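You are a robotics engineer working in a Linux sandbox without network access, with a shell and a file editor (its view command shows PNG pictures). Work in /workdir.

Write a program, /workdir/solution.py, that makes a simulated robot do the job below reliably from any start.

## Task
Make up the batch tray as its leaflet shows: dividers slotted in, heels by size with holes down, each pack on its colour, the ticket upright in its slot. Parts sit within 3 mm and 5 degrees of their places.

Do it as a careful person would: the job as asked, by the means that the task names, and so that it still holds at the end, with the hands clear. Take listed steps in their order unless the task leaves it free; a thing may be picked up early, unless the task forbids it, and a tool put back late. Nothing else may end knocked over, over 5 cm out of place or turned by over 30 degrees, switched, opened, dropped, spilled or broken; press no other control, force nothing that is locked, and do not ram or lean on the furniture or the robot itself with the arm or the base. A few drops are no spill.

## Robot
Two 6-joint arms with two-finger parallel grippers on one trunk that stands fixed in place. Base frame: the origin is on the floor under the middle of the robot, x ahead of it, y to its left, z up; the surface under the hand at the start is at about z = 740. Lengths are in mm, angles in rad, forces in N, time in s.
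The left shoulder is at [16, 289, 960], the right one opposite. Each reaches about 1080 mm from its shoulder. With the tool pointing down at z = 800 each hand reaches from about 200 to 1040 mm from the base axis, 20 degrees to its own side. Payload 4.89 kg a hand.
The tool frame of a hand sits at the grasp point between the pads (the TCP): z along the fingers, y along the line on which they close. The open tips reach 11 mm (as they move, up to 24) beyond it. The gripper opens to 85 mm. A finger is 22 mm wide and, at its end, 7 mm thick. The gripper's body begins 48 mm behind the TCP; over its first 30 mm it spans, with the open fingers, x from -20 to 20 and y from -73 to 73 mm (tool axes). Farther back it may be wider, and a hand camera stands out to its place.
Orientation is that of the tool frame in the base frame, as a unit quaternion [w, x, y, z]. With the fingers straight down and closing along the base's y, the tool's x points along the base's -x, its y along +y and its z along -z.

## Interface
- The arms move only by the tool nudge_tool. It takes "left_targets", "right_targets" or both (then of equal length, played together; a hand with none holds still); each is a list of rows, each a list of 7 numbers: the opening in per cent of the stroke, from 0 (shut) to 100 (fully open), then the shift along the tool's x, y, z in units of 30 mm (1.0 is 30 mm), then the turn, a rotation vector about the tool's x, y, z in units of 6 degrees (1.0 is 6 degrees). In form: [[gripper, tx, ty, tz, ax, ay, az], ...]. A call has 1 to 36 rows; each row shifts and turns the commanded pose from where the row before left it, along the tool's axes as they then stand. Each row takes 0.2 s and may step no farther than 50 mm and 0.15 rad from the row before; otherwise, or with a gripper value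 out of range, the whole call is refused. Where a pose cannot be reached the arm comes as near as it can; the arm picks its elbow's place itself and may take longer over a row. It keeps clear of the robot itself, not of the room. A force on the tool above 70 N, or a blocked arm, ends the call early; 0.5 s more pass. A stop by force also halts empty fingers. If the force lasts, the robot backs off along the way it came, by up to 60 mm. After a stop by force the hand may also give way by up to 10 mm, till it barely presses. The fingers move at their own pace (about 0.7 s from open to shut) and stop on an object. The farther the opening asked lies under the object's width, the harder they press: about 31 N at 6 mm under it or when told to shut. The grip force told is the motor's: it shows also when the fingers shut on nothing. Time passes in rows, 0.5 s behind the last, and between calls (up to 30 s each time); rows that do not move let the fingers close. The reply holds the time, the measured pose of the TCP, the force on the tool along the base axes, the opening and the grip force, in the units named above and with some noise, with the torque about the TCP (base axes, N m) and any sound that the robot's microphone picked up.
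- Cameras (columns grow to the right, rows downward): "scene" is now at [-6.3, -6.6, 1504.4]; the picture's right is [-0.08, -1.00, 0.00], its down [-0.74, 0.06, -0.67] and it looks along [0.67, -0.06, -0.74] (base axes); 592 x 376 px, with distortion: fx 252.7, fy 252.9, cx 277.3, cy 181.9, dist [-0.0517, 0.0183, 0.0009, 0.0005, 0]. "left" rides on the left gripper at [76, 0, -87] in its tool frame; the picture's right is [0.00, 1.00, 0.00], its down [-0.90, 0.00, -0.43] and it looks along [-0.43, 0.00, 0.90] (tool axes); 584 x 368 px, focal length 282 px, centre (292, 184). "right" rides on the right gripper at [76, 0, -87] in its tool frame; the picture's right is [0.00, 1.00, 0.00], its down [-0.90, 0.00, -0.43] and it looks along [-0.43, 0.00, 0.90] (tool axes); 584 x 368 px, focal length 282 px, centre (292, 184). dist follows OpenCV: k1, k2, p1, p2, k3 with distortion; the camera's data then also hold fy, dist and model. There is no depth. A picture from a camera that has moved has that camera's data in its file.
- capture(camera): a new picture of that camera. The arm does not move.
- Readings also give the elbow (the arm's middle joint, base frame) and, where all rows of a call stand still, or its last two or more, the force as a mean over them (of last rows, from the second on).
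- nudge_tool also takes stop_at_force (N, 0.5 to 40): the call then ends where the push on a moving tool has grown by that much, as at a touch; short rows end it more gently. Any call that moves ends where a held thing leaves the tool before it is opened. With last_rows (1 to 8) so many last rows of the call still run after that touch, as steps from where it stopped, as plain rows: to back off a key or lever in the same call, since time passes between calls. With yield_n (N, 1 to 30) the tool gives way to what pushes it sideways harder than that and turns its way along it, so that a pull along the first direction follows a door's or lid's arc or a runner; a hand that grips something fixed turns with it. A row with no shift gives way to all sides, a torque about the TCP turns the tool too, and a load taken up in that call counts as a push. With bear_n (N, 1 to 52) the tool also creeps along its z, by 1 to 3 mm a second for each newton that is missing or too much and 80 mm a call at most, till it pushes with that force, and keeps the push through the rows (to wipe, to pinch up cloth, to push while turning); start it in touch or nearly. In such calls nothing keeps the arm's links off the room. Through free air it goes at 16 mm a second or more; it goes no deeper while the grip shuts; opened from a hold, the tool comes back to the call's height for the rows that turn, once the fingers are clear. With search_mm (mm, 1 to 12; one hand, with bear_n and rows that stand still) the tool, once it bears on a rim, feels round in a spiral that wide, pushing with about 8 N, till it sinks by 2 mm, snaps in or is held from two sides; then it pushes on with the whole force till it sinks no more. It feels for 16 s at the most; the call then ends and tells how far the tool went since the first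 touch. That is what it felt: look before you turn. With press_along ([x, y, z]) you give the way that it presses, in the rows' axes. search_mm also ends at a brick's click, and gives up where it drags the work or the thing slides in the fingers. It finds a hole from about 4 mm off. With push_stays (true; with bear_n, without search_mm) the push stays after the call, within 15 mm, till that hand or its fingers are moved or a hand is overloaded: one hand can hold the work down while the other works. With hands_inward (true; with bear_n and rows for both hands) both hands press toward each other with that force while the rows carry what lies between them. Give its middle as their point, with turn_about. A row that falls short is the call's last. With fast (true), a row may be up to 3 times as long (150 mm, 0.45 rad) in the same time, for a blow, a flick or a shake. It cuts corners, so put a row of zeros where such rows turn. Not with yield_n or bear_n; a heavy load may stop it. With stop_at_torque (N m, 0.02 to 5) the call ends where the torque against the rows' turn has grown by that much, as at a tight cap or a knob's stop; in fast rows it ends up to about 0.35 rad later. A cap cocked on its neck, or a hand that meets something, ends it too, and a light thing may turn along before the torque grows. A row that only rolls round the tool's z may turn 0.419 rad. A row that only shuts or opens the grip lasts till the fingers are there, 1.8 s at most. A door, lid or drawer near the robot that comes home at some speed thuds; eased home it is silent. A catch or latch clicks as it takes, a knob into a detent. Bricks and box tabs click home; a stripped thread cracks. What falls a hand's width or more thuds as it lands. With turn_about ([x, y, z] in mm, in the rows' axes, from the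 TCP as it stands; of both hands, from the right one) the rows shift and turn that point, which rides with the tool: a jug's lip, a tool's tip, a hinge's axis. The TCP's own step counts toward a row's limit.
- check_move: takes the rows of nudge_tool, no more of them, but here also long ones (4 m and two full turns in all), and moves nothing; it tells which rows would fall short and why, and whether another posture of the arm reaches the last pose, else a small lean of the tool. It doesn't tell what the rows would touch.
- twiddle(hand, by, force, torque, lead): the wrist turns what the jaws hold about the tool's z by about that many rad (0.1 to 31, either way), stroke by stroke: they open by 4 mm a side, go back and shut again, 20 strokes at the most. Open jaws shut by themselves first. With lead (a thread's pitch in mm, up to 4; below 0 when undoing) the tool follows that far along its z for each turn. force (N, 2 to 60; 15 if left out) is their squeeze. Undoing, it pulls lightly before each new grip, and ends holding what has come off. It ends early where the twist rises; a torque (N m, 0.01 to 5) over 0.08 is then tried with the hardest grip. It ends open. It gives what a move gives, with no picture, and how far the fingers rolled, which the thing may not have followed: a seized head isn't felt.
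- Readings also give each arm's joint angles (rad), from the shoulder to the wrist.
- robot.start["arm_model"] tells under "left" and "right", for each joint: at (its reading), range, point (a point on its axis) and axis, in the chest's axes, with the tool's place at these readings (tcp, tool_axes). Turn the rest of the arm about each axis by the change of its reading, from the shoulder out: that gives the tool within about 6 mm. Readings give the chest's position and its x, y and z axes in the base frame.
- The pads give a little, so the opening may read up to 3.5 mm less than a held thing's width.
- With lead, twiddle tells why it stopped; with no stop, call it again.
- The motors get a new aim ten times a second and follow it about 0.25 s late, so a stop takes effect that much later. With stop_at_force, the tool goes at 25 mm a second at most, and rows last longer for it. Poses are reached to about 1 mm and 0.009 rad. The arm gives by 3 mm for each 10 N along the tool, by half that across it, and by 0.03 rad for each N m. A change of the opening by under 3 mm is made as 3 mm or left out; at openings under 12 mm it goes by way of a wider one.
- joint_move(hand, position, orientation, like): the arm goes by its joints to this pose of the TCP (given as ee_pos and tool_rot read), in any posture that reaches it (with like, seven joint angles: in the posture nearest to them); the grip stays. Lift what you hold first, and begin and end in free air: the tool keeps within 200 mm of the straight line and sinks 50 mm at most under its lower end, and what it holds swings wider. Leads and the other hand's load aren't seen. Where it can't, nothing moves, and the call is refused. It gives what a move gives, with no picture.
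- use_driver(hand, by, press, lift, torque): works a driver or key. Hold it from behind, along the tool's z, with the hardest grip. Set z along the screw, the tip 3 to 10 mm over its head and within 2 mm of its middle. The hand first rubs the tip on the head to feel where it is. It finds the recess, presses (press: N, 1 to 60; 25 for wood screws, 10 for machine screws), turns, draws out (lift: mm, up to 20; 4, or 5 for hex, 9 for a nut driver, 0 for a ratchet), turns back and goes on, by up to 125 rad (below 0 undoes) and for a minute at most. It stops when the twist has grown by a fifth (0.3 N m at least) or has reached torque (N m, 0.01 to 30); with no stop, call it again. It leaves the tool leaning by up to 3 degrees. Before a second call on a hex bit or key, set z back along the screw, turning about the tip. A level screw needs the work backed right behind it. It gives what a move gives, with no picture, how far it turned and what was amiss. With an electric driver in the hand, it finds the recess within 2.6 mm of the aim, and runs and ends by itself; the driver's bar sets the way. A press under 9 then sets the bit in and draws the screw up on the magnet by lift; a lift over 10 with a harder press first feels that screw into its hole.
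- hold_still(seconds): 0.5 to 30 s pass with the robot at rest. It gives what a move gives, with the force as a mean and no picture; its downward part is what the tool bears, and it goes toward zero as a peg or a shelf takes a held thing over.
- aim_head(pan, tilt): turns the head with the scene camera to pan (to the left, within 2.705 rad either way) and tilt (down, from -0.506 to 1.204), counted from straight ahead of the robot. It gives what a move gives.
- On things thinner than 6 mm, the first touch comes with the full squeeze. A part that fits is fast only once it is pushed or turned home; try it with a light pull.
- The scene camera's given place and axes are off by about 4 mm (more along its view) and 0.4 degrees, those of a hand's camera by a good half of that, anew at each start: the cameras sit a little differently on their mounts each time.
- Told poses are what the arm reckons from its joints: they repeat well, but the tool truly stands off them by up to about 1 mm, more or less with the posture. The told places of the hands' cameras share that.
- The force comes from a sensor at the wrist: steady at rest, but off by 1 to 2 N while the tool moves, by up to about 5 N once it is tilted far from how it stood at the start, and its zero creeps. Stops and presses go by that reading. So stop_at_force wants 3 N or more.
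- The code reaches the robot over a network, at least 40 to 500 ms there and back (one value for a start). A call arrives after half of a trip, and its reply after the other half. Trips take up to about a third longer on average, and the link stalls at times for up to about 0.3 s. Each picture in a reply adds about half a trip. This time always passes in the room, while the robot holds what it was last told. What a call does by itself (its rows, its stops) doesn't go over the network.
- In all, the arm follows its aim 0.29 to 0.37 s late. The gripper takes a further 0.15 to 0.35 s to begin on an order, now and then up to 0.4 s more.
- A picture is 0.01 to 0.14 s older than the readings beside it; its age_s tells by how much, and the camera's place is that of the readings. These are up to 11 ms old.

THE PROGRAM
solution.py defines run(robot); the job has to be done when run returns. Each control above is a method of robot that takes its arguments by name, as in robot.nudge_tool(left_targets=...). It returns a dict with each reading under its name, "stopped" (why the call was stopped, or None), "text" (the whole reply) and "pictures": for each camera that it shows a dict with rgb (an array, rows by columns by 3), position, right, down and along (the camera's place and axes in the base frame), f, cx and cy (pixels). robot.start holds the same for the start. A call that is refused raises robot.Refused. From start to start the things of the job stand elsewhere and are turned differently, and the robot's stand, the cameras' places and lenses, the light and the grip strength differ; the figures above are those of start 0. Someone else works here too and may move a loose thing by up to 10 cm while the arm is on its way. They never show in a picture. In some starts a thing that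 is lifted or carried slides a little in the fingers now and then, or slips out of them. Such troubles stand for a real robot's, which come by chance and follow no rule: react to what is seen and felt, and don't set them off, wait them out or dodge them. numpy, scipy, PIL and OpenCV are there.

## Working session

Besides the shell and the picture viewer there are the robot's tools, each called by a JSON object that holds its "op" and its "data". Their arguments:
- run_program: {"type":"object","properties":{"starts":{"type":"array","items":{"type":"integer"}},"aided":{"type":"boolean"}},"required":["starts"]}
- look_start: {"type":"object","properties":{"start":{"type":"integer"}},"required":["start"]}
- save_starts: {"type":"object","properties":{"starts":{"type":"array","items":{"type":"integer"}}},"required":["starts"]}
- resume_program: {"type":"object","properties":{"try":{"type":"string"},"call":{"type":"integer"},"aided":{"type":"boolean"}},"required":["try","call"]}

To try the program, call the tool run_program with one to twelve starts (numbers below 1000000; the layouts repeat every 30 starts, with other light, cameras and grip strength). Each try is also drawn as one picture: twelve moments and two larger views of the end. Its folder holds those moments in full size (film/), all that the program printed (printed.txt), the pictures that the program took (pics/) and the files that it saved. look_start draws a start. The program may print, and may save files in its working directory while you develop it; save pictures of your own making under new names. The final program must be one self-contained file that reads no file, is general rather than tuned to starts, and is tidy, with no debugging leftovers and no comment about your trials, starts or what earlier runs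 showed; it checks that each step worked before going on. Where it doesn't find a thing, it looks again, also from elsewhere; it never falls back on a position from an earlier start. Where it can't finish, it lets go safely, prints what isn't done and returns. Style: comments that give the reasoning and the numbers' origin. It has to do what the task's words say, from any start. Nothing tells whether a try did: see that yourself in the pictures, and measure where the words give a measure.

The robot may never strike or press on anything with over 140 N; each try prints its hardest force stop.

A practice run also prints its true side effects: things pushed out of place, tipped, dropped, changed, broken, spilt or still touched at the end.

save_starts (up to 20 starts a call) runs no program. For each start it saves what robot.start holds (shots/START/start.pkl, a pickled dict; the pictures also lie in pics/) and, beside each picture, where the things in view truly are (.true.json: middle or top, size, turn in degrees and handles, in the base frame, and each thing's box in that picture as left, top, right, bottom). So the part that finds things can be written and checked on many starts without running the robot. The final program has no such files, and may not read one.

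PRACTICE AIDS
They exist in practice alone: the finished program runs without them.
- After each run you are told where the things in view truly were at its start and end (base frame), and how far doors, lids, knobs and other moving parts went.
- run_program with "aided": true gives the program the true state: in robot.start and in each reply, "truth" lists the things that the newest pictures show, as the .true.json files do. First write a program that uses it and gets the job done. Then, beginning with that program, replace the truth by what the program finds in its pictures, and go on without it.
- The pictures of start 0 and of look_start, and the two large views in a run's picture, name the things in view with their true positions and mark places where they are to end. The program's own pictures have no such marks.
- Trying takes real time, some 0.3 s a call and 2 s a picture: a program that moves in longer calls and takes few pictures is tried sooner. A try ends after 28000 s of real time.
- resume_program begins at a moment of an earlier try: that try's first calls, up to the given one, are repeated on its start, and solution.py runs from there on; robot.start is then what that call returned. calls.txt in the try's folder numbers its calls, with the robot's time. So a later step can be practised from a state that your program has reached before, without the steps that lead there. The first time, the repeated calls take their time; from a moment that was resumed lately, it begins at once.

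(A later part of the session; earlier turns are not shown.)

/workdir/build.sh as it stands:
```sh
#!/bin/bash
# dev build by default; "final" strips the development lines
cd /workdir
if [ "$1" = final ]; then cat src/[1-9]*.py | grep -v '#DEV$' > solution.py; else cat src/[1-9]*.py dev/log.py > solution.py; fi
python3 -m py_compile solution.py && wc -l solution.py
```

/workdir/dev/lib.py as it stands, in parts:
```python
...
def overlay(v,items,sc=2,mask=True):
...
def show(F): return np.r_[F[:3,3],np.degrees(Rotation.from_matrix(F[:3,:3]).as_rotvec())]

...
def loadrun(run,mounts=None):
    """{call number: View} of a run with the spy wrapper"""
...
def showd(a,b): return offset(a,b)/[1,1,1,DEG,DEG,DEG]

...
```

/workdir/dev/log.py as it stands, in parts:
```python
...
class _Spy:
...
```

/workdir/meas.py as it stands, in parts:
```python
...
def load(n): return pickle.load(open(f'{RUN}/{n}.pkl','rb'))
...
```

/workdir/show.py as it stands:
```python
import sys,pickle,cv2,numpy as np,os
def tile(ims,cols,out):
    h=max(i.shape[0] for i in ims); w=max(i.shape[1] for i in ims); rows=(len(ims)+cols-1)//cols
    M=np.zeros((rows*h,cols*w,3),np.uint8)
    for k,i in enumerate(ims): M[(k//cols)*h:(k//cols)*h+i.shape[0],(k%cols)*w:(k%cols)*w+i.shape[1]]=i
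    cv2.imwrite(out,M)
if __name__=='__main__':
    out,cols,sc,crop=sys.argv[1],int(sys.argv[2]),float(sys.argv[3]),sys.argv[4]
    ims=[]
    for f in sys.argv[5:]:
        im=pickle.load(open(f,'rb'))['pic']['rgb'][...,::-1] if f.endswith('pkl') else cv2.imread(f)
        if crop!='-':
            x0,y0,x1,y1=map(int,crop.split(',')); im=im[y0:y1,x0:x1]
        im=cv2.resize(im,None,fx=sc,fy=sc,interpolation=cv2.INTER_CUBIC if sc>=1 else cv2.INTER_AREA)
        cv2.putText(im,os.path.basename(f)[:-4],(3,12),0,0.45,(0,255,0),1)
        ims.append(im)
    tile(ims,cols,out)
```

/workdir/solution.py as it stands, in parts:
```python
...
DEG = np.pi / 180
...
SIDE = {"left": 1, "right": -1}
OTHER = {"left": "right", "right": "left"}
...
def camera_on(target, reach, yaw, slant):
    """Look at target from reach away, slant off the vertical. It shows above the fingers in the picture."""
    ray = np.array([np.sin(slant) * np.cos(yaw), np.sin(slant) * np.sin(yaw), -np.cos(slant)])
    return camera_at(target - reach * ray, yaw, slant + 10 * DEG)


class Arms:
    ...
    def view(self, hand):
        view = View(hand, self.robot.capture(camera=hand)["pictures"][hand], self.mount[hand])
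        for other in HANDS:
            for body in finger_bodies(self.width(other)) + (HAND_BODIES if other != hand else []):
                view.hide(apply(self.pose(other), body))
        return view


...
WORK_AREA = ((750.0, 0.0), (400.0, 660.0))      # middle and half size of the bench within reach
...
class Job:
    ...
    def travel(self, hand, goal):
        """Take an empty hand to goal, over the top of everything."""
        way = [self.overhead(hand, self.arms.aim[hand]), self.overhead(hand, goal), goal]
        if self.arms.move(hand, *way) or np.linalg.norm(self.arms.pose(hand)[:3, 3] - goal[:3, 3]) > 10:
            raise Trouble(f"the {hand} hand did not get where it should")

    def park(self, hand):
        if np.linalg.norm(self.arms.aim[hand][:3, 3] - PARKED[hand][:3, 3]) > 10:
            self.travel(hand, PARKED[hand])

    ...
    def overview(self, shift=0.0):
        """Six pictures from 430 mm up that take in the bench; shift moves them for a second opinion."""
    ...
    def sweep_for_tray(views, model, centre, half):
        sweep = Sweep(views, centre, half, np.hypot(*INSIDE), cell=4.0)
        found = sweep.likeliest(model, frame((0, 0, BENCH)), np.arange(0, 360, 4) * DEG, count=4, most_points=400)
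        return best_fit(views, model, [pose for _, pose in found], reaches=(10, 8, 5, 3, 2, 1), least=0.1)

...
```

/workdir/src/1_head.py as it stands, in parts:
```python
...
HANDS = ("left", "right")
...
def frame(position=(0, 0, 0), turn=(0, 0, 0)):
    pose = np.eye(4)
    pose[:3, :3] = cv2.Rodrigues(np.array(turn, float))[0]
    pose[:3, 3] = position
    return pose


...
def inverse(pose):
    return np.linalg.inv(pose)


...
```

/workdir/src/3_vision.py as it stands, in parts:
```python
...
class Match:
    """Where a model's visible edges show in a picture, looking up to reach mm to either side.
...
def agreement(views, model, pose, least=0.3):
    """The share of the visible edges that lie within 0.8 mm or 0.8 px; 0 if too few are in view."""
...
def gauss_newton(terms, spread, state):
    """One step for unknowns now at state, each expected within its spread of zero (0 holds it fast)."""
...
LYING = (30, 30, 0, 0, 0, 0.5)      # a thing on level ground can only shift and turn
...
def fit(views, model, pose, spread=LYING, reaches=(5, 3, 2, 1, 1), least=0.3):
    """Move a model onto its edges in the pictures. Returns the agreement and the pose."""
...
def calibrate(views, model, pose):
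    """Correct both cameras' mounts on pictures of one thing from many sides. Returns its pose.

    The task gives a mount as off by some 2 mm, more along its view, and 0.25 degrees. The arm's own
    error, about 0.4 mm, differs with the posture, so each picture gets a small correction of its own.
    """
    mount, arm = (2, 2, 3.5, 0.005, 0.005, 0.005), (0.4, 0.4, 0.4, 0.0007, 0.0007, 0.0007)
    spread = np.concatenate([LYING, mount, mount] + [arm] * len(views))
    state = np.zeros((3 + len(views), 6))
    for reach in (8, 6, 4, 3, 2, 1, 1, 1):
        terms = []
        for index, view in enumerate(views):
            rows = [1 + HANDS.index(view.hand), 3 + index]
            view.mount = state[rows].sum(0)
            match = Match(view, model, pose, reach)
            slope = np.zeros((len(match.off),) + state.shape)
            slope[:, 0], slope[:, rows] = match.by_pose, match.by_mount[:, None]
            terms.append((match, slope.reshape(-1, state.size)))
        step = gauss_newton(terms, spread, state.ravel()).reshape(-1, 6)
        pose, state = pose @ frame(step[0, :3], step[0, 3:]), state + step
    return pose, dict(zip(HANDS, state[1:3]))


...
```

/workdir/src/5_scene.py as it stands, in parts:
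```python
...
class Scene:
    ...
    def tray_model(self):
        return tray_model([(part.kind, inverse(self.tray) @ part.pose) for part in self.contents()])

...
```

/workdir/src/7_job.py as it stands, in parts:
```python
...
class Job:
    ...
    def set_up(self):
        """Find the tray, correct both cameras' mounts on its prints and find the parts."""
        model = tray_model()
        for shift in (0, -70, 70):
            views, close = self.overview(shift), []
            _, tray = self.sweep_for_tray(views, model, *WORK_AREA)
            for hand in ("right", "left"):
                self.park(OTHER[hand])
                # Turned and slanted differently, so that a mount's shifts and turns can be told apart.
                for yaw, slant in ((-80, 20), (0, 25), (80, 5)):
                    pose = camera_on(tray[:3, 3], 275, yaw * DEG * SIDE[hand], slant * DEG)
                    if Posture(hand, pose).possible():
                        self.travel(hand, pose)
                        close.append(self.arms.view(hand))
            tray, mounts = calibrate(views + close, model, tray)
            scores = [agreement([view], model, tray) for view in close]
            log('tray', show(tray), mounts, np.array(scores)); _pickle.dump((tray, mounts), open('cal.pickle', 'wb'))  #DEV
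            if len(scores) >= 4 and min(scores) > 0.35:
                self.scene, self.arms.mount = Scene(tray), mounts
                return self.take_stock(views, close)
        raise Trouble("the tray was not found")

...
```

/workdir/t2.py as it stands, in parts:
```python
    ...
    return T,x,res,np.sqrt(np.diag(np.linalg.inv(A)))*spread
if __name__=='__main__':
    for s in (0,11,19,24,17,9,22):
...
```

View /workdir/runs/017_start120/film.png

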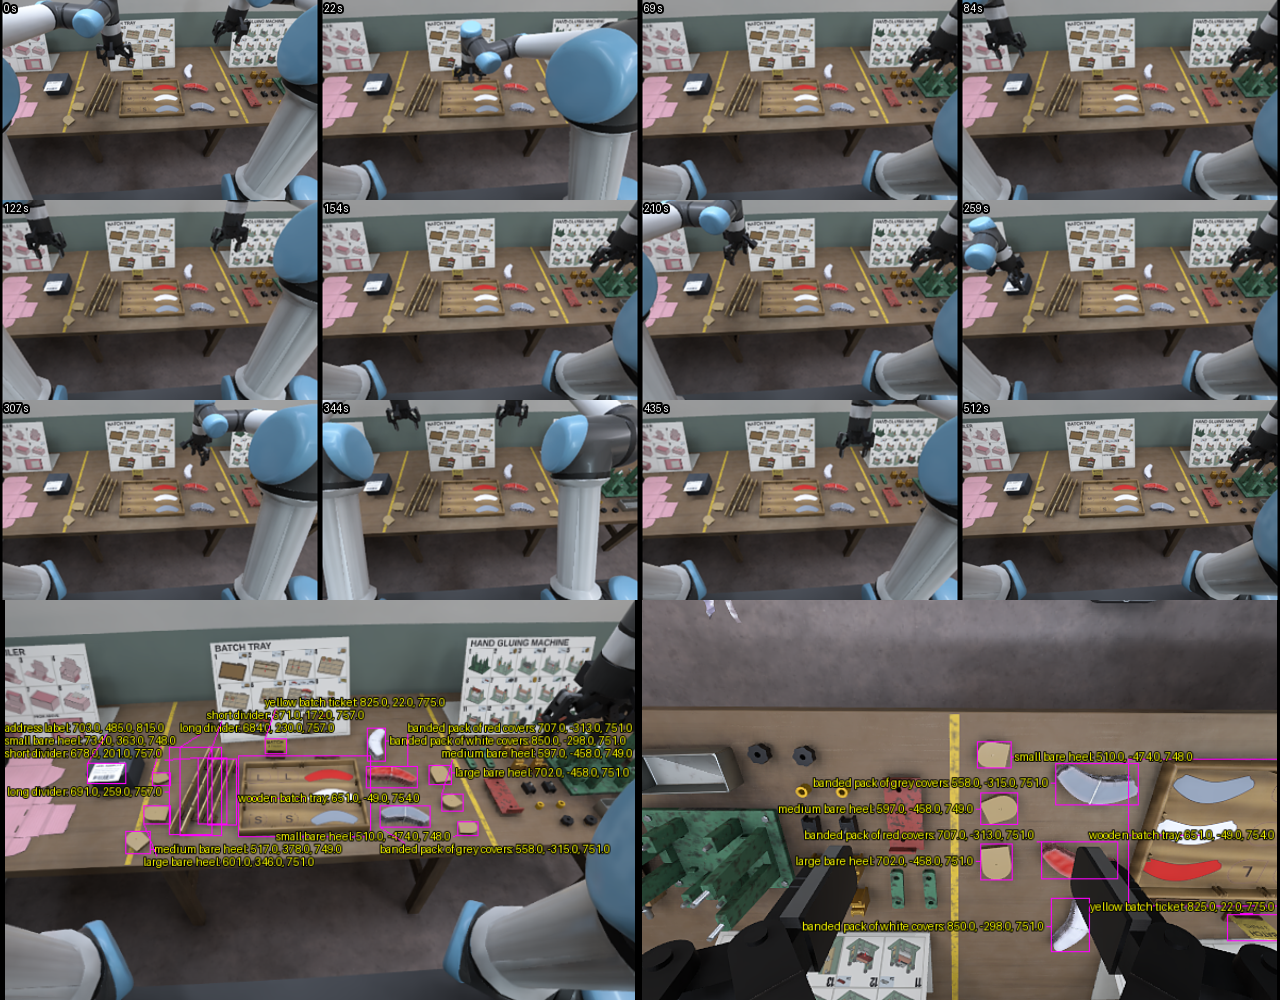

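```bash
cd /workdir && grep -h '^tray ' runs/01[4-7]*/log.txt | sed 's/array//g' | cut -c50-260; cat > t17.py <<'E'
exec(open('dev/lib.py').read())
r='runs/017_start120'; tray,mounts=pickle.load(open(r+'/cal.pickle','rb')); V=loadrun(r,mounts)
m=tray_model()
cv2.imwrite('v/a.png',np.vstack([np.hstack([overlay(V[k],[(m,tray)],sc=1.3) for k in ks]) for ks in ((19,21),(23,2))]))
print([round(agreement([V[k]],m,tray),2) for k in (2,3,5,6,8,9,12,14,16,19,21,23)])
E
python3 t17.py
```

```text
{'left': ([-0.25,  2.26,  0.98,  0.  , -0.  ,  0.  ]), 'right': ([-4.52, -1.37, -3.09,  0.  , -0.  , -0.  ])} [0.92 0.95 0.9  0.91 0.94 0.93]
{'left': ([ 3.44,  1.61,  3.94,  0.  ,  0.  , -0.  ]), 'right': ([-0.01, -1.28, -3.79,  0.  ,  0.  , -0.  ])} [0.9  0.97 0.92 0.32 0.92 0.93]
{'left': ([ 3.55,  2.1 ,  4.35,  0.  ,  0.  , -0.  ]), 'right': ([ 0.43, -1.18, -3.9 ,  0.  ,  0.  , -0.  ])} [0.89 0.96 0.94 0.82 0.93 0.92]
{'left': ([ 0.22,  3.09,  4.85, -0.  , -0.  , -0.  ]), 'right': ([0.22, 0.07, 0.4 , 0.  , 0.  , 0.  ])} [0.98 0.95 0.96 0.9  0.94 0.96]
0.17] {'left': ([-1.91, -0.49,  2.15,  0.  ,  0.  , -0.01]), 'right': ([-0.71,  0.73, -3.46, -0.  ,  0.  , -0.01])} [0.93 0.97 0.97 0.95 0.95 0.95]
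{'left': ([ 1.05, -1.04, -3.33,  0.  ,  0.  , -0.  ]), 'right': ([ 1.14, -0.47, -3.59,  0.  ,  0.  ,  0.  ])} [0.89 0.95 0.93 0.95 0.96 0.94]
{'left': ([-1.64, -0.14, -0.13, -0.  ,  0.  ,  0.  ]), 'right': ([ 0.25, -1.79, -0.09,  0.  ,  0.  ,  0.  ])} [0.95 0.96 0.95 0.86 0.92 0.94]
{'left': ([-0.48,  1.5 ,  3.86, -0.  , -0.  ,  0.  ]), 'right': ([ 0.23,  1.33, -1.41, -0.  , -0.  ,  0.  ])} [0.87 0.93 0.92 0.97 0.97 0.97]
{'left': ([-2.25,  0.85,  1.78,  0.  , -0.  , -0.  ]), 'right': ([-1.8 , -1.18,  4.56,  0.  ,  0.  ,  0.  ])} [0.93 0.96 0.95 0.95 0.96 0.96]
{'left': ([ 1.87,  1.51,  4.56,  0.  , -0.  , -0.  ]), 'right': ([-2.56,  0.04, -2.91,  0.  ,  0.  , -0.  ])} [0.9  0.95 0.95 0.93 0.94 0.9 ]
{'left': ([-0.28, -1.25,  3.58,  0.  , -0.  ,  0.  ]), 'right': ([ 0.65,  0.49, -4.37, -0.  ,  0.  , -0.  ])} [0.9  0.93 0.91 0.94 0.93 0.91]
{'left': ([-0.37,  1.41, -1.6 ,  0.  , -0.  , -0.  ]), 'right': ([ 0.34, -3.75, -3.84, -0.  , -0.  , -0.  ])} [0.96 0.96 0.96 0.93 0.95 0.96]
{'left': ([ 1.62,  0.47,  3.33, -0.  ,  0.  ,  0.  ]), 'right': ([ 2.93,  0.67,  0.85,  0.  ,  0.  , -0.  ])} [0.94 0.96 0.96 0.96 0.96 0.95]
{'left': ([ 0.51,  0.98, -1.77,  0.  ,  0.  ,  0.  ]), 'right': ([-1.46, -1.02,  2.48,  0.  , -0.  ,  0.  ])} [0.94 0.95 0.94 0.18 0.18 0.9 ]
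{'left': ([ 2.75, -1.39, -3.56, -0.  ,  0.  ,  0.  ]), 'right': ([-2.46, -0.94,  2.32,  0.  , -0.  , -0.  ])} [0.94 0.95 0.95 0.93 0.92 0.89]
{'left': ([-0.28,  0.96,  6.26, -0.  , -0.  ,  0.  ]), 'right': ([ 2.1 ,  0.09, -0.25,  0.  ,  0.  , -0.  ])} [0.95 0.95 0.96 0.95 0.96 0.96]
{'left': ([-2.41, -1.44,  1.86,  0.  , -0.  ,  0.  ]), 'right': ([-0.31, -0.57, -2.72,  0.  , -0.  ,  0.  ])} [0.96 0.97 0.96 0.94 0.94 0.94]
0.23] {'left': ([-1.41,  0.02, -0.21,  0.  , -0.  ,  0.  ]), 'right': ([ 0.13, -0.95, -4.03, -0.  , -0.  ,  0.  ])} [0.89 0.95 0.94 0.91 0.9  0.9 ]
{'left': ([-1.05,  0.75,  1.67,  0.  ,  0.  ,  0.  ]), 'right': ([ 0.19,  1.51, -1.61,  0.  , -0.  ,  0.  ])} [0.91 0.94 0.94 0.94 0.95 0.94]
{'left': ([-0.45, -0.91,  0.62,  0.  ,  0.  , -0.  ]), 'right': ([-2.22, -1.38, -4.24,  0.  ,  0.  , -0.  ])} [0.92 0.94 0.95 0.93 0.96 0.95]
{'left': ([-2.21,  0.89,  1.8 ,  0.  , -0.  , -0.  ]), 'right': ([-1.76, -1.12,  4.47,  0.  ,  0.  ,  0.  ])} [0.93 0.95 0.95 0.97 0.95 0.96]
{'left': ([-2.49, -1.53,  1.93,  0.  , -0.  ,  0.  ]), 'right': ([-0.42, -0.65, -2.56,  0.  , -0.  ,  0.  ])} [0.95 0.97 0.96 0.94 0.94 0.94]
{'left': ([-0.95,  0.66,  1.59, -0.  ,  0.  ,  0.  ]), 'right': ([ 0.1 ,  1.46, -1.68,  0.  , -0.  ,  0.  ])} [0.91 0.94 0.95 0.94 0.94 0.94]
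{'left': ([-0.65, -1.06,  0.36,  0.  ,  0.  , -0.  ]), 'right': ([-2.33, -1.26, -4.26,  0.  ,  0.  , -0.  ])} [0.93 0.94 0.95 0.94 0.96 0.95]
{'left': ([-0.13,  2.07, -0.01,  0.  , -0.  , -0.  ]), 'right': ([-0.42,  0.73,  2.87, -0.  , -0.  ,  0.  ])} [0.9  0.95 0.92 0.96 0.95 0.96]
{'left': ([-3.5,  2.6,  2.1,  0. ,  0. , -0. ]), 'right': ([ 0.04,  0.11,  2.71,  0.  , -0.  , -0.  ])} [0.96 0.98 0.97 0.94 0.95 0.95]
{'left': ([-0.04, -1.01,  1.3 , -0.  ,  0.  , -0.  ]), 'right': ([-2.22, -2.92, -0.09, -0.01,  0.  ,  0.  ])} [0.96 0.95 0.94 0.96 0.97 0.96]
{'left': ([ 1.66,  0.39,  4.61,  0.  , -0.  , -0.  ]), 'right': ([ 0.01, -0.32,  0.24,  0.  ,  0.  , -0.  ])} [0.87 0.92 0.89 0.91 0.94 0.88]
{'left': ([-2.24,  0.83,  1.75,  0.  , -0.  , -0.  ]), 'right': ([-1.78, -1.21,  4.46,  0.  ,  0.  ,  0.  ])} [0.93 0.95 0.95 0.96 0.95 0.96]
{'left': ([-2.43, -1.61,  1.89,  0.  , -0.  ,  0.  ]), 'right': ([-0.39, -0.56, -2.56,  0.  , -0.  ,  0.  ])} [0.96 0.97 0.96 0.94 0.94 0.94]
{'left': ([-1.08,  0.79,  1.71,  0.  ,  0.  ,  0.  ]), 'right': ([ 0.1 ,  1.53, -1.61,  0.  , -0.  ,  0.  ])} [0.91 0.95 0.94 0.94 0.95 0.94]
{'left': ([ 1.71,  0.42,  4.62,  0.  , -0.  , -0.  ]), 'right': ([ 0.18, -0.33,  0.1 ,  0.  ,  0.  , -0.  ])} [0.87 0.92 0.9  0.92 0.94 0.87]
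{'left': ([-1.63, -0.34,  3.  , -0.  , -0.  ,  0.  ]), 'right': ([ 1.46, -2.1 , -3.66, -0.  , -0.  ,  0.  ])} [0.97 0.97 0.97 0.96 0.96 0.96]
{'left': ([-0.61,  0.97,  6.13, -0.01,  0.  ,  0.  ]), 'right': ([-0.8 ,  0.04,  2.07,  0.  , -0.  , -0.  ])} [0.95 0.96 0.96 0.95 0.95 0.96]
2.43] {'left': ([-0.33,  2.09,  1.54,  0.  ,  0.  , -0.  ]), 'right': ([-0.08,  1.01,  0.38,  0.  , -0.  ,  0.  ])} [0.9  0.94 0.93 0.95 0.97 0.96]
{'left': ([ 0.13,  2.28, -2.7 ,  0.  ,  0.  , -0.  ]), 'right': ([ 0.01, -0.22,  3.52,  0.  , -0.01,  0.  ])} [0.84 0.9  0.89 0.93 0.96 0.97]
{'left': ([ 1.86, -0.47, -0.9 , -0.01, -0.  , -0.  ]), 'right': ([-1.32, -0.45,  1.42,  0.  , -0.  , -0.  ])} [0.87 0.91 0.91 0.95 0.41 0.4 ]
9.98] {'left': ([-0.27,  2.87, -1.41,  0.  ,  0.  , -0.  ]), 'right': ([ 1.22, -0.57, -2.7 ,  0.  , -0.01, -0.  ])} [0.95 0.96 0.96 0.95 0.96 0.95]
{'left': ([ 1.65,  0.2 , -5.46,  0.  , -0.  , -0.  ]), 'right': ([-2.37, -2.37,  4.66,  0.  , -0.  , -0.  ])} [0.94 0.96 0.96 0.94 0.95 0.94]
{'left': ([ 0.87,  0.76,  2.83, -0.  , -0.  , -0.  ]), 'right': ([-1.2 ,  1.06, -2.05,  0.  , -0.  ,  0.  ])} [0.91 0.95 0.89 0.95 0.96 0.97]
[0.0, 0.0, 0.0, 0.0, 0.28, 0.78, 0.53, 0.9, 0.41, 0.46, 0.39, 0.35]
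```

View /workdir/v/a.png

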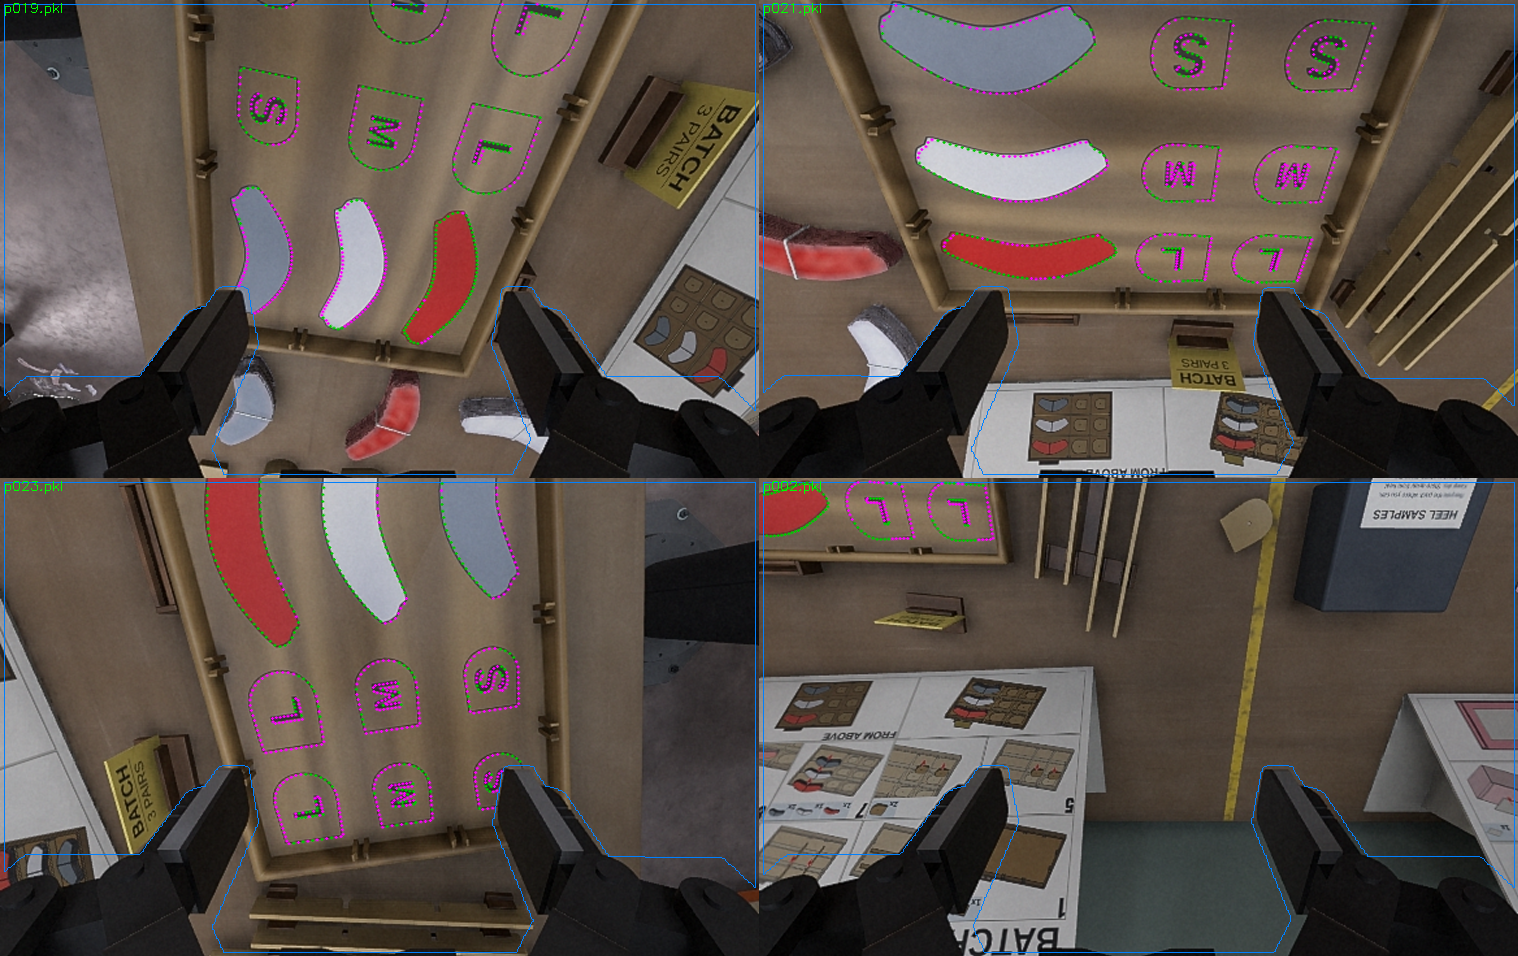

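```bash
cd /workdir && cat > t17.py <<'E'
exec(open('dev/lib.py').read())
for r in sys.argv[1:]:
    r='runs/'+r; tray,mounts=pickle.load(open(r+'/cal.pickle','rb')); V=loadrun(r,mounts)
    m=tray_model(); print(r)
    for k in list(V)[:12]:
        v=V[k]; d=pickle.load(open(f'{r}/p{k:03d}.pkl','rb'))
        c=inverse(v.tool[v.hand])@v.told
        s,p=fit([v],m,tray,spread=(5,5,5,.01,.01,.01),least=0.05)
        print(k,v.hand,d['pic'].get('age_s'),show(c),round(agreement([v],m,tray),2),round(s,2),showd(tray,p))
E
python3 t17.py 017_start120 017_start121; head -30 runs/017_start120/calls.txt | cut -c1-150; grep -l '0.32 0.92\|0.18 0.18' runs/01[4-7]*/log.txt
```

```text
runs/017_start120
2 left 0.044 [ 77.31  -0.13 -87.98 -20.03 -20.04  88.41] 0.0 0.89 [ 1.56 -0.46  0.02 -0.11  0.08  0.2 ]
3 right 0.029 [ 74.89   0.32 -87.67 -20.02 -20.15  88.38] 0.0 0.76 [-1.53 -0.02 -2.97 -0.17  0.61 -0.04]
5 left 0.035 [ 77.01  -0.05 -87.79 -19.94 -20.08  88.4 ] 0.0 0.0 [-0.09  1.84 -0.8  -0.01 -0.03 -0.06]
6 right 0.04 [ 75.06   0.49 -87.68 -19.93 -20.08  88.34] 0.0 0.97 [-0.93 -0.93 -1.32 -0.21  0.2   0.38]
8 left 0.023 [ 77.05   0.13 -87.88 -19.93 -20.    88.38] 0.28 0.91 [ 2.09 -1.33  1.89  0.39 -0.18 -0.  ]
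9 right 0.051 [ 74.51   0.52 -88.1  -19.95 -20.05  88.4 ] 0.78 0.81 [ 0.04  0.6  -0.57  0.09 -0.03  0.04]
12 right 0.046 [ 75.11   0.41 -87.72 -20.01 -20.08  88.44] 0.53 0.87 [ 1.3  -0.13 -0.11  0.07  0.05 -0.  ]
14 right 0.028 [ 74.75   0.36 -87.84 -20.04 -20.03  88.32] 0.9 0.91 [ 0.4   0.14  0.23 -0.01  0.08  0.06]
16 right 0.031 [ 74.87   0.37 -87.59 -20.06 -20.06  88.34] 0.41 0.91 [0.56 1.12 0.16 0.08 0.17 0.  ]
19 left 0.035 [ 77.3    0.32 -88.03 -20.1  -20.1   88.47] 0.46 0.96 [-0.16 -1.22 -0.58 -0.2  -0.13 -0.13]
21 left 0.041 [ 76.7   -0.04 -87.68 -19.89 -20.04  88.41] 0.39 0.95 [ 1.41 -0.58 -0.89  0.3   0.06 -0.1 ]
23 left 0.023 [ 76.94   0.03 -87.75 -19.91 -19.98  88.39] 0.35 0.96 [ 1.23  0.67 -0.84  0.46  0.56 -0.15]
runs/017_start121
2 left 0.082 [ 77.35  -0.03 -87.64 -20.15 -20.1   88.38] 0.92 0.91 [ 0.34 -0.07  0.43 -0.16 -0.11 -0.05]
3 right 0.079 [ 74.72   0.37 -87.82 -20.13 -20.04  88.29] 0.88 0.9 [-0.49 -0.14 -1.48  0.34  0.43 -0.1 ]
5 left 0.075 [ 77.05   0.01 -87.57 -20.09 -19.87  88.48] 0.0 0.0 [0. 0. 0. 0. 0. 0.]
6 right 0.073 [ 74.73   0.41 -87.97 -19.92 -20.16  88.35] 0.0 0.84 [-1.71 -0.26 -2.96 -0.04  0.09  0.23]
8 left 0.079 [ 77.14  -0.17 -87.87 -20.02 -20.03  88.3 ] 0.83 0.83 [-0.42  0.57  0.24 -0.01 -0.02  0.07]
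9 right 0.087 [ 74.84   0.61 -87.7  -20.1  -20.16  88.33] 0.91 0.91 [-0.83  0.36 -0.53  0.2   0.13  0.05]
12 right 0.063 [ 74.97   0.08 -87.84 -19.97 -20.1   88.29] 0.86 0.95 [-0.06  0.57  0.14  0.42  0.12 -0.03]
14 right 0.091 [ 74.6    0.38 -87.57 -20.13 -19.95  88.37] 0.8 0.96 [-0.45  0.41  0.43  0.01  0.17  0.04]
16 right 0.075 [ 75.09   0.15 -87.87 -20.11 -19.88  88.32] 0.87 0.97 [-0.54  0.07  0.3   0.1   0.49  0.03]
19 left 0.066 [ 77.24   0.22 -87.94 -20.15 -19.9   88.5 ] 0.94 0.95 [ 0.04 -0.24 -0.09  0.11  0.14 -0.01]
21 left 0.084 [ 77.17  -0.16 -87.67 -20.07 -20.04  88.4 ] 0.96 0.96 [ 0.05 -0.35 -0.12 -0.01  0.08  0.01]
23 left 0.068 [ 76.99  -0.27 -87.88 -19.9  -20.12  88.33] 0.93 0.95 [-0.05 -0.35 -0.33  0.21  0.15 -0.02]
1 2.2 s nudge_tool
2 2.3 s capture
3 2.5 s capture
4 6.5 s nudge_tool
5 6.6 s capture
6 6.8 s capture
7 10.6 s nudge_tool
8 10.9 s capture
9 11.1 s capture
10 14.8 s nudge_tool
11 18.4 s nudge_tool
12 18.6 s capture
13 22.3 s nudge_tool
14 22.4 s capture
15 26.2 s nudge_tool
16 26.3 s capture
17 30.0 s nudge_tool
18 34.2 s nudge_tool
19 34.6 s capture
20 38.3 s nudge_tool
21 38.4 s capture
22 42.1 s nudge_tool
23 42.3 s capture
24 69.4 s nudge_tool
25 72.4 s nudge_tool
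26 72.6 s capture
27 72.8 s capture
28 76.5 s nudge_tool
29 76.7 s capture
30 76.9 s capture
runs/014_start37/log.txt
runs/015_start106/log.txt
runs/015_start109/log.txt
```

```bash
cd /workdir && cp solution.py /tmp/keep.py && cat src/[1-9]*.py dev/log.py > solution.py && cat >> solution.py <<'E'

def run(robot):
    job=Job(_Spy(robot)); arms=job.arms; model=tray_model()
    views=job.overview(0)
    _,tray=job.sweep_for_tray(views,model,*WORK_AREA)
    for hand in ("right","left"):
        job.park(OTHER[hand])
        for yaw,slant in ((-80,20),(0,25),(80,5)):
            job.travel(hand,camera_on(tray[:3,3],275,yaw*DEG*SIDE[hand],slant*DEG))
            vs=[arms.view(hand),arms.view(hand)]
            robot.hold_still(seconds=0.5); vs.append(arms.view(hand))
            robot.hold_still(seconds=2); vs.append(arms.view(hand))
            g=lambda v:np.float32(v.image.mean(2)[:200])
            print(hand,yaw,[np.round(cv2.phaseCorrelate(g(v),g(vs[-1]))[0],2).tolist() for v in vs[:-1]],[np.round(showd(vs[-1].told,v.told),2).tolist() for v in vs[:1]])
E
```

```text
(no output)
```

{"op": "run_program", "data": {"starts": [120]}}

```text
start 120: the program ran to its end; ended at 69 s after 53 calls; force stops 0; side effects: none; picture: runs/018_start120/film.png
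truly, at the start (base frame, mm): wooden batch tray middle [651.0, -49.0, 754.0], turned -91.0 degrees; small bare heel middle [510.0, -474.0, 748.0], turned -98.0 degrees; small bare heel middle [734.0, 363.0, 748.0], turned 123.0 degrees; banded pack of grey covers middle [558.0, -315.0, 751.0], turned -101.0 degrees; medium bare heel middle [517.0, 378.0, 749.0], turned 51.0 degrees; medium bare heel middle [597.0, -458.0, 749.0], turned 116.0 degrees; banded pack of white covers middle [850.0, -298.0, 751.0], turned -16.0 degrees; large bare heel middle [702.0, -458.0, 751.0], turned 8.0 degrees; large bare heel middle [601.0, 346.0, 751.0], turned 88.0 degrees; banded pack of red covers middle [707.0, -313.0, 751.0], turned -106.0 degrees; long divider middle [691.0, 259.0, 757.0], turned -12.0 degrees; short divider middle [678.0, 201.0, 757.0], turned -12.0 degrees; long divider middle [684.0, 230.0, 757.0], turned -12.0 degrees; short divider middle [671.0, 172.0, 757.0], turned -12.0 degrees; yellow batch ticket middle [825.0, 22.0, 775.0], turned -95.0 degrees; divider rack middle [681.0, 216.0, 747.0], turned -102.0 degrees
truly, at the end (base frame, mm): wooden batch tray middle [651.0, -49.0, 754.0], turned -91.0 degrees; small bare heel middle [510.0, -474.0, 748.0], turned -98.0 degrees; small bare heel middle [734.0, 363.0, 748.0], turned 123.0 degrees; banded pack of grey covers middle [558.0, -315.0, 751.0], turned -101.0 degrees; medium bare heel middle [517.0, 378.0, 749.0], turned 51.0 degrees; medium bare heel middle [597.0, -458.0, 749.0], turned 116.0 degrees; banded pack of white covers middle [850.0, -298.0, 751.0], turned -16.0 degrees; large bare heel middle [702.0, -458.0, 751.0], turned 8.0 degrees; large bare heel middle [601.0, 346.0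, 751.0], turned 88.0 degrees; banded pack of red covers middle [707.0, -313.0, 751.0], turned -106.0 degrees; long divider middle [691.0, 259.0, 757.0], turned -12.0 degrees; short divider middle [678.0, 201.0, 757.0], turned -12.0 degrees; long divider middle [684.0, 230.0, 757.0], turned -12.0 degrees; short divider middle [671.0, 172.0, 757.0], turned -12.0 degrees; yellow batch ticket middle [825.0, 22.0, 775.0], turned -95.0 degrees; ticket stand middle [825.0, 22.0, 751.0], turned -95.0 degrees
right -80 [[0.09, 0.16], [-0.01, 0.05], [0.0, 0.01]] [[0.03, 0.17, 0.1, 0.02, 0.01, -0.03]]
right 0 [[0.0, -0.01], [0.03, -0.02], [0.03, -0.02]] [[-0.0, 0.06, -0.08, -0.01, -0.02, 0.02]]
right 80 [[-0.01, 0.0], [-0.04, 0.02], [-0.01, 0.02]] [[0.1, 0.02, 0.0, 0.01, -0.02, 0.03]]
left -80 [[-0.15, 0.28], [-0.02, 0.09], [0.03, 0.0]] [[-0.12, 0.07, 0.04, -0.01, -0.0, 0.02]]
left 0 [[-0.08, 0.0], [-0.01, -0.01], [0.01, -0.01]] [[-0.1, -0.08, -0.06, -0.01, 0.01, -0.02]]
left 80 [[-0.06, 0.03], [-0.01, -0.03], [-0.01, -0.01]] [[-0.08, 0.11, 0.03, 0.02, 0.02, -0.03]]
```

```bash
cd /workdir && ./build.sh && cat > t17.py <<'E'
exec(open('dev/lib.py').read())
def cal2(views, model, pose, reaches, arm=(0.4, 0.4, 0.4, 0.0007, 0.0007, 0.0007),verbose=False):
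    mount = (2, 2, 3.5, 0.005, 0.005, 0.005)
    spread = np.concatenate([LYING, mount, mount] + [arm] * len(views))
    state = np.zeros((3 + len(views), 6))
    for reach in reaches:
        terms = []
        for index, view in enumerate(views):
            rows = [1 + HANDS.index(view.hand), 3 + index]
            view.mount = state[rows].sum(0)
            match = Match(view, model, pose, reach)
            slope = np.zeros((len(match.off),) + state.shape)
            slope[:, 0], slope[:, rows] = match.by_pose, match.by_mount[:, None]
            terms.append((match, slope.reshape(-1, state.size)))
        if verbose: print(reach,[round(agreement([v],model,pose),2) for v in views[6:]])
        step = gauss_newton(terms, spread, state.ravel()).reshape(-1, 6)
        pose, state = pose @ frame(step[0, :3], step[0, 3:]), state + step
    return pose, state
if __name__=='__main__':
  for r in sys.argv[1:]:
    r='runs/'+r; V=loadrun(r); views=list(V.values())[:12]; m=tray_model()
    s,tray=Job.sweep_for_tray(views[:6],m,*WORK_AREA); print(r,s,show(tray))
    p,st=cal2(views,m,tray,(8,6,4,3,2,1,1,1),verbose=True); print(show(p)); print(st/[1,1,1,DEG,DEG,DEG])
    for v in views: v.mount=np.zeros(6)
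    p,st=cal2(views,m,tray,(8,8,6,6,4,4,3,3,2,2,1,1,1),verbose=True); print(show(p)); print(st/[1,1,1,DEG,DEG,DEG])
E
python3 t17.py 017_start120
```

```text
1917 solution.py
runs/017_start120 0.3682333538905105 [645.85 -43.14 740.    -0.    -0.   -91.05]
8 [0.07, 0.23, 0.15, 0.09, 0.11, 0.22]
6 [0.08, 0.91, 0.36, 0.41, 0.15, 0.31]
4 [0.56, 0.91, 0.91, 0.96, 0.19, 0.35]
3 [0.86, 0.91, 0.91, 0.96, 0.29, 0.38]
2 [0.87, 0.91, 0.91, 0.96, 0.35, 0.38]
1 [0.87, 0.91, 0.91, 0.96, 0.37, 0.38]
1 [0.87, 0.91, 0.91, 0.96, 0.38, 0.38]
1 [0.87, 0.91, 0.91, 0.96, 0.4, 0.39]
[643.9  -48.79 740.    -0.    -0.   -91.04]
[[ 5.69 -1.84  0.    0.    0.    0.01]
 [ 1.86 -0.47 -0.9  -0.35 -0.17 -0.08]
 [-1.32 -0.45  1.42  0.02 -0.26 -0.26]
 [ 0.69  0.38  0.38 -0.04  0.02  0.06]
 [ 0.02  0.11 -0.02 -0.01  0.02 -0.04]
 [-0.02  0.   -0.01 -0.   -0.    0.  ]
 [ 0.1   0.08 -0.25 -0.02  0.02  0.  ]
 [-0.69 -0.04 -0.68  0.   -0.09  0.01]
 [ 0.07 -0.31 -0.33  0.04  0.02  0.02]
 [ 0.01  1.04  0.52 -0.02  0.01  0.01]
 [ 0.5  -0.19  0.13  0.01 -0.03  0.03]
 [-0.76 -0.75 -0.03  0.   -0.05 -0.02]
 [ 0.78  0.57 -0.31 -0.01  0.09 -0.04]
 [-1.08  0.26  0.69 -0.03 -0.06  0.03]
 [ 0.39 -1.18 -0.09  0.07  0.04 -0.05]]
8 [0.07, 0.23, 0.15, 0.09, 0.11, 0.22]
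8 [0.08, 0.91, 0.36, 0.41, 0.15, 0.31]
6 [0.73, 0.91, 0.91, 0.96, 0.22, 0.38]
6 [0.87, 0.91, 0.91, 0.96, 0.4, 0.46]
4 [0.86, 0.91, 0.91, 0.96, 0.74, 0.95]
4 [0.87, 0.91, 0.91, 0.95, 0.95, 0.95]
3 [0.87, 0.91, 0.91, 0.95, 0.96, 0.95]
3 [0.87, 0.91, 0.91, 0.95, 0.95, 0.95]
2 [0.87, 0.91, 0.91, 0.95, 0.95, 0.95]
2 [0.87, 0.91, 0.91, 0.95, 0.95, 0.95]
1 [0.87, 0.91, 0.91, 0.95, 0.95, 0.95]
1 [0.87, 0.91, 0.91, 0.95, 0.95, 0.95]
1 [0.87, 0.91, 0.91, 0.95, 0.95, 0.95]
[644.02 -49.62 740.    -0.    -0.   -90.93]
[[ 6.51 -1.71  0.    0.    0.    0.12]
 [ 1.83  2.02 -0.83 -0.02  0.04 -0.25]
 [-1.94 -0.31  1.49  0.02 -0.22 -0.35]
 [ 0.04 -0.05  0.21 -0.    0.04 -0.03]
 [ 0.03  0.27  0.03 -0.02  0.03 -0.04]
 [ 0.01 -0.    0.    0.    0.   -0.  ]
 [-0.04 -0.1  -0.11  0.    0.    0.  ]
 [-0.15  0.03 -0.04 -0.   -0.02  0.02]
 [-0.17 -0.04 -0.22  0.02  0.    0.02]
 [ 0.23  0.34  0.11  0.01  0.03  0.01]
 [ 0.21 -0.26  0.11  0.01 -0.03  0.02]
 [-0.36 -0.22  0.1  -0.02 -0.03 -0.02]
 [ 0.26  0.16  0.15 -0.06  0.02  0.01]
 [ 0.05  0.1  -0.11 -0.01 -0.06 -0.  ]
 [-0.14 -0.17 -0.22  0.07  0.01 -0.  ]]
```

```bash
cd /workdir && ls runs/017_start121 | grep -v pkl; cat runs/017_start121/printed.txt | head -5; python3 - <<'E'
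import re
p='src/3_vision.py'; s=open(p).read()
s=s.replace("""    for reach in (8, 6, 4, 3, 2, 1, 1, 1):
        terms = []""","""    # While most edges are still matched to their neighbours, each round gains only a little.
    for reach in np.repeat((8, 6, 4, 3, 2, 1), 4):
        terms = []""")
open(p,'w').write(s)
p='src/7_job.py'; s=open(p).read()
s=s.replace("min(scores) > 0.35","min(scores) > 0.6")
open(p,'w').write(s)
E
cat > t18.py <<'E'
exec(open('dev/lib.py').read())
for r in sorted(glob.glob('runs/01[4-7]*')):
    V=loadrun(r); views=list(V.values())[:12]; m=tray_model()
    s,tray=Job.sweep_for_tray(views[:6],m,*WORK_AREA)
    t=time.time(); p,mounts=calibrate(views,m,tray); t=time.time()-t
    old=pickle.load(open(r+'/cal.pickle','rb'))
    print(r[5:],round(s,2),showd(tray,p)[[0,1,5]],np.array([agreement([v],m,p) for v in views[6:]]),'vs old',showd(old[0],p)[[0,1,5]],round(t,1),flush=True)
E
python3 t18.py
```

```text
cal.pickle
calls.txt
film
film.png
log.txt
pics
printed.txt
solution.py
The tray is made up, and every part was seen in its place.
014_start36 0.31 [ 0.78 -1.49  0.42] [0.92 0.95 0.9  0.92 0.94 0.93] vs old [-0. -0. -0.] 1.3
014_start37 0.38 [-5.84 -1.02 -0.48] [0.89 0.97 0.92 0.92 0.92 0.93] vs old [-0.06  0.12 -0.02] 0.8
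014_start38 0.34 [-0.91  2.83 -0.36] [0.98 0.95 0.96 0.9  0.94 0.96] vs old [ 0.01 -0.   -0.  ] 1.1
014_start49 0.52 [-1.56 -0.15 -0.14] [0.93 0.97 0.97 0.95 0.95 0.95] vs old [ 0.  0. -0.] 1.1
014_start51 0.49 [-1.29 -1.35  0.29] [0.89 0.95 0.94 0.96 0.97 0.94] vs old [ 0.01  0.   -0.  ] 1.2
014_start54 0.49 [ 0.51  2.25 -0.43] [0.95 0.96 0.95 0.86 0.92 0.93] vs old [ 0. -0. -0.] 1.1
015_start100 0.6 [-0.01  2.29 -0.07] [0.87 0.93 0.92 0.97 0.97 0.97] vs old [-0.  0. -0.] 0.9
015_start101 0.66 [ 2.76  0.54 -0.11] [0.93 0.96 0.95 0.96 0.96 0.96] vs old [-0. -0. -0.] 1.0
015_start102 0.47 [-3.51  0.6  -0.56] [0.9  0.95 0.94 0.93 0.93 0.9 ] vs old [ 0.01 -0.    0.  ] 1.0
015_start103 0.63 [-1.75 -1.41  0.13] [0.9  0.93 0.91 0.93 0.93 0.91] vs old [ 0. -0. -0.] 0.9
015_start104 0.63 [ 1.57 -0.76 -0.26] [0.96 0.96 0.96 0.94 0.95 0.96] vs old [-0.  0.  0.] 1.1
015_start105 0.73 [-5.23  1.63  0.03] [0.94 0.96 0.96 0.96 0.96 0.95] vs old [-0.  0.  0.] 1.0
015_start106 0.35 [ 7.4  -2.65 -0.26] [0.94 0.95 0.95 0.93 0.92 0.89] vs old [ 0.05 -0.11 -0.02] 1.0
015_start107 0.53 [ 2.38  2.99 -0.36] [0.95 0.95 0.96 0.95 0.96 0.96] vs old [ 0.   -0.01 -0.  ] 1.1
015_start108 0.47 [ 2.96 -2.15  0.21] [0.96 0.97 0.96 0.94 0.94 0.94] vs old [ 0.  0. -0.] 1.2
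015_start109 0.51 [ 2.17 -1.16 -0.09] [0.89 0.95 0.94 0.91 0.9  0.9 ] vs old [0.   0.01 0.  ] 1.2
015_start110 0.79 [-1.08  1.12  0.11] [0.91 0.94 0.94 0.94 0.95 0.94] vs old [ 0. -0. -0.] 1.2
015_start111 0.55 [-0.43 -0.91  0.02] [0.92 0.94 0.95 0.93 0.96 0.95] vs old [-0. -0.  0.] 1.2
016_start101 0.66 [ 2.85  0.52 -0.12] [0.93 0.95 0.95 0.97 0.95 0.96] vs old [-0.  0.  0.] 1.2
016_start108 0.45 [ 3.03 -2.33  0.25] [0.96 0.97 0.96 0.93 0.94 0.94] vs old [ 0. -0. -0.] 1.5
016_start110 0.79 [-1.08  1.08  0.12] [0.91 0.94 0.95 0.95 0.95 0.94] vs old [ 0. -0. -0.] 0.9
016_start111 0.55 [-0.21 -0.73  0.08] [0.93 0.94 0.95 0.94 0.96 0.95] vs old [-0. -0. -0.] 1.1
016_start112 0.6 [1.33 0.69 0.12] [0.9  0.95 0.91 0.96 0.95 0.96] vs old [ 0.01  0.   -0.  ] 1.0
016_start113 0.58 [-0.16  1.54 -0.14] [0.96 0.98 0.97 0.93 0.95 0.95] vs old [ 0. -0. -0.] 0.9
016_start114 0.58 [ 0.92 -1.84 -0.16] [0.96 0.95 0.94 0.96 0.97 0.97] vs old [-0. -0. -0.] 1.0
016_start115 0.61 [-2.16 -1.44 -0.12] [0.86 0.92 0.89 0.91 0.94 0.88] vs old [ 0. -0. -0.] 1.2
017_start101 0.64 [ 2.57  0.74 -0.1 ] [0.93 0.95 0.95 0.96 0.95 0.96] vs old [-0.  0.  0.] 1.0
017_start108 0.48 [ 2.93 -2.24  0.18] [0.96 0.97 0.96 0.94 0.94 0.94] vs old [ 0. -0. -0.] 1.3
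017_start110 0.78 [-1.09  1.17  0.11] [0.91 0.95 0.94 0.94 0.95 0.94] vs old [ 0. -0. -0.] 0.9
017_start115 0.61 [-2.17 -1.4  -0.12] [0.87 0.93 0.9  0.92 0.94 0.87] vs old [ 0. -0. -0.] 1.2
017_start116 0.49 [ 0.8  -0.02 -0.22] [0.97 0.97 0.97 0.96 0.96 0.96] vs old [ 0. -0. -0.] 1.3
017_start117 0.46 [ 2.69  0.12 -0.27] [0.95 0.96 0.96 0.95 0.95 0.96] vs old [ 0.   -0.   -0.01] 1.1
017_start118 0.57 [1.3  0.94 0.02] [0.9  0.94 0.94 0.96 0.97 0.96] vs old [ 0. -0.  0.] 1.0
017_start119 0.62 [0.42 1.19 0.05] [0.84 0.9  0.88 0.93 0.96 0.97] vs old [ 0.01 -0.01 -0.  ] 1.2
017_start120 0.37 [ 6.52 -1.73  0.13] [0.87 0.91 0.91 0.95 0.95 0.95] vs old [0.83 0.12 0.12] 1.2
017_start121 0.58 [ 0.92 -3.15  0.11] [0.95 0.96 0.96 0.95 0.96 0.95] vs old [ 0.  0. -0.] 1.3
017_start122 0.46 [ 4.59 -1.88  0.07] [0.94 0.96 0.96 0.94 0.95 0.94] vs old [ 0. -0. -0.] 0.8
017_start123 0.56 [-2.36  2.41 -0.47] [0.91 0.95 0.9  0.95 0.96 0.97] vs old [-0. -0. -0.] 0.9
```

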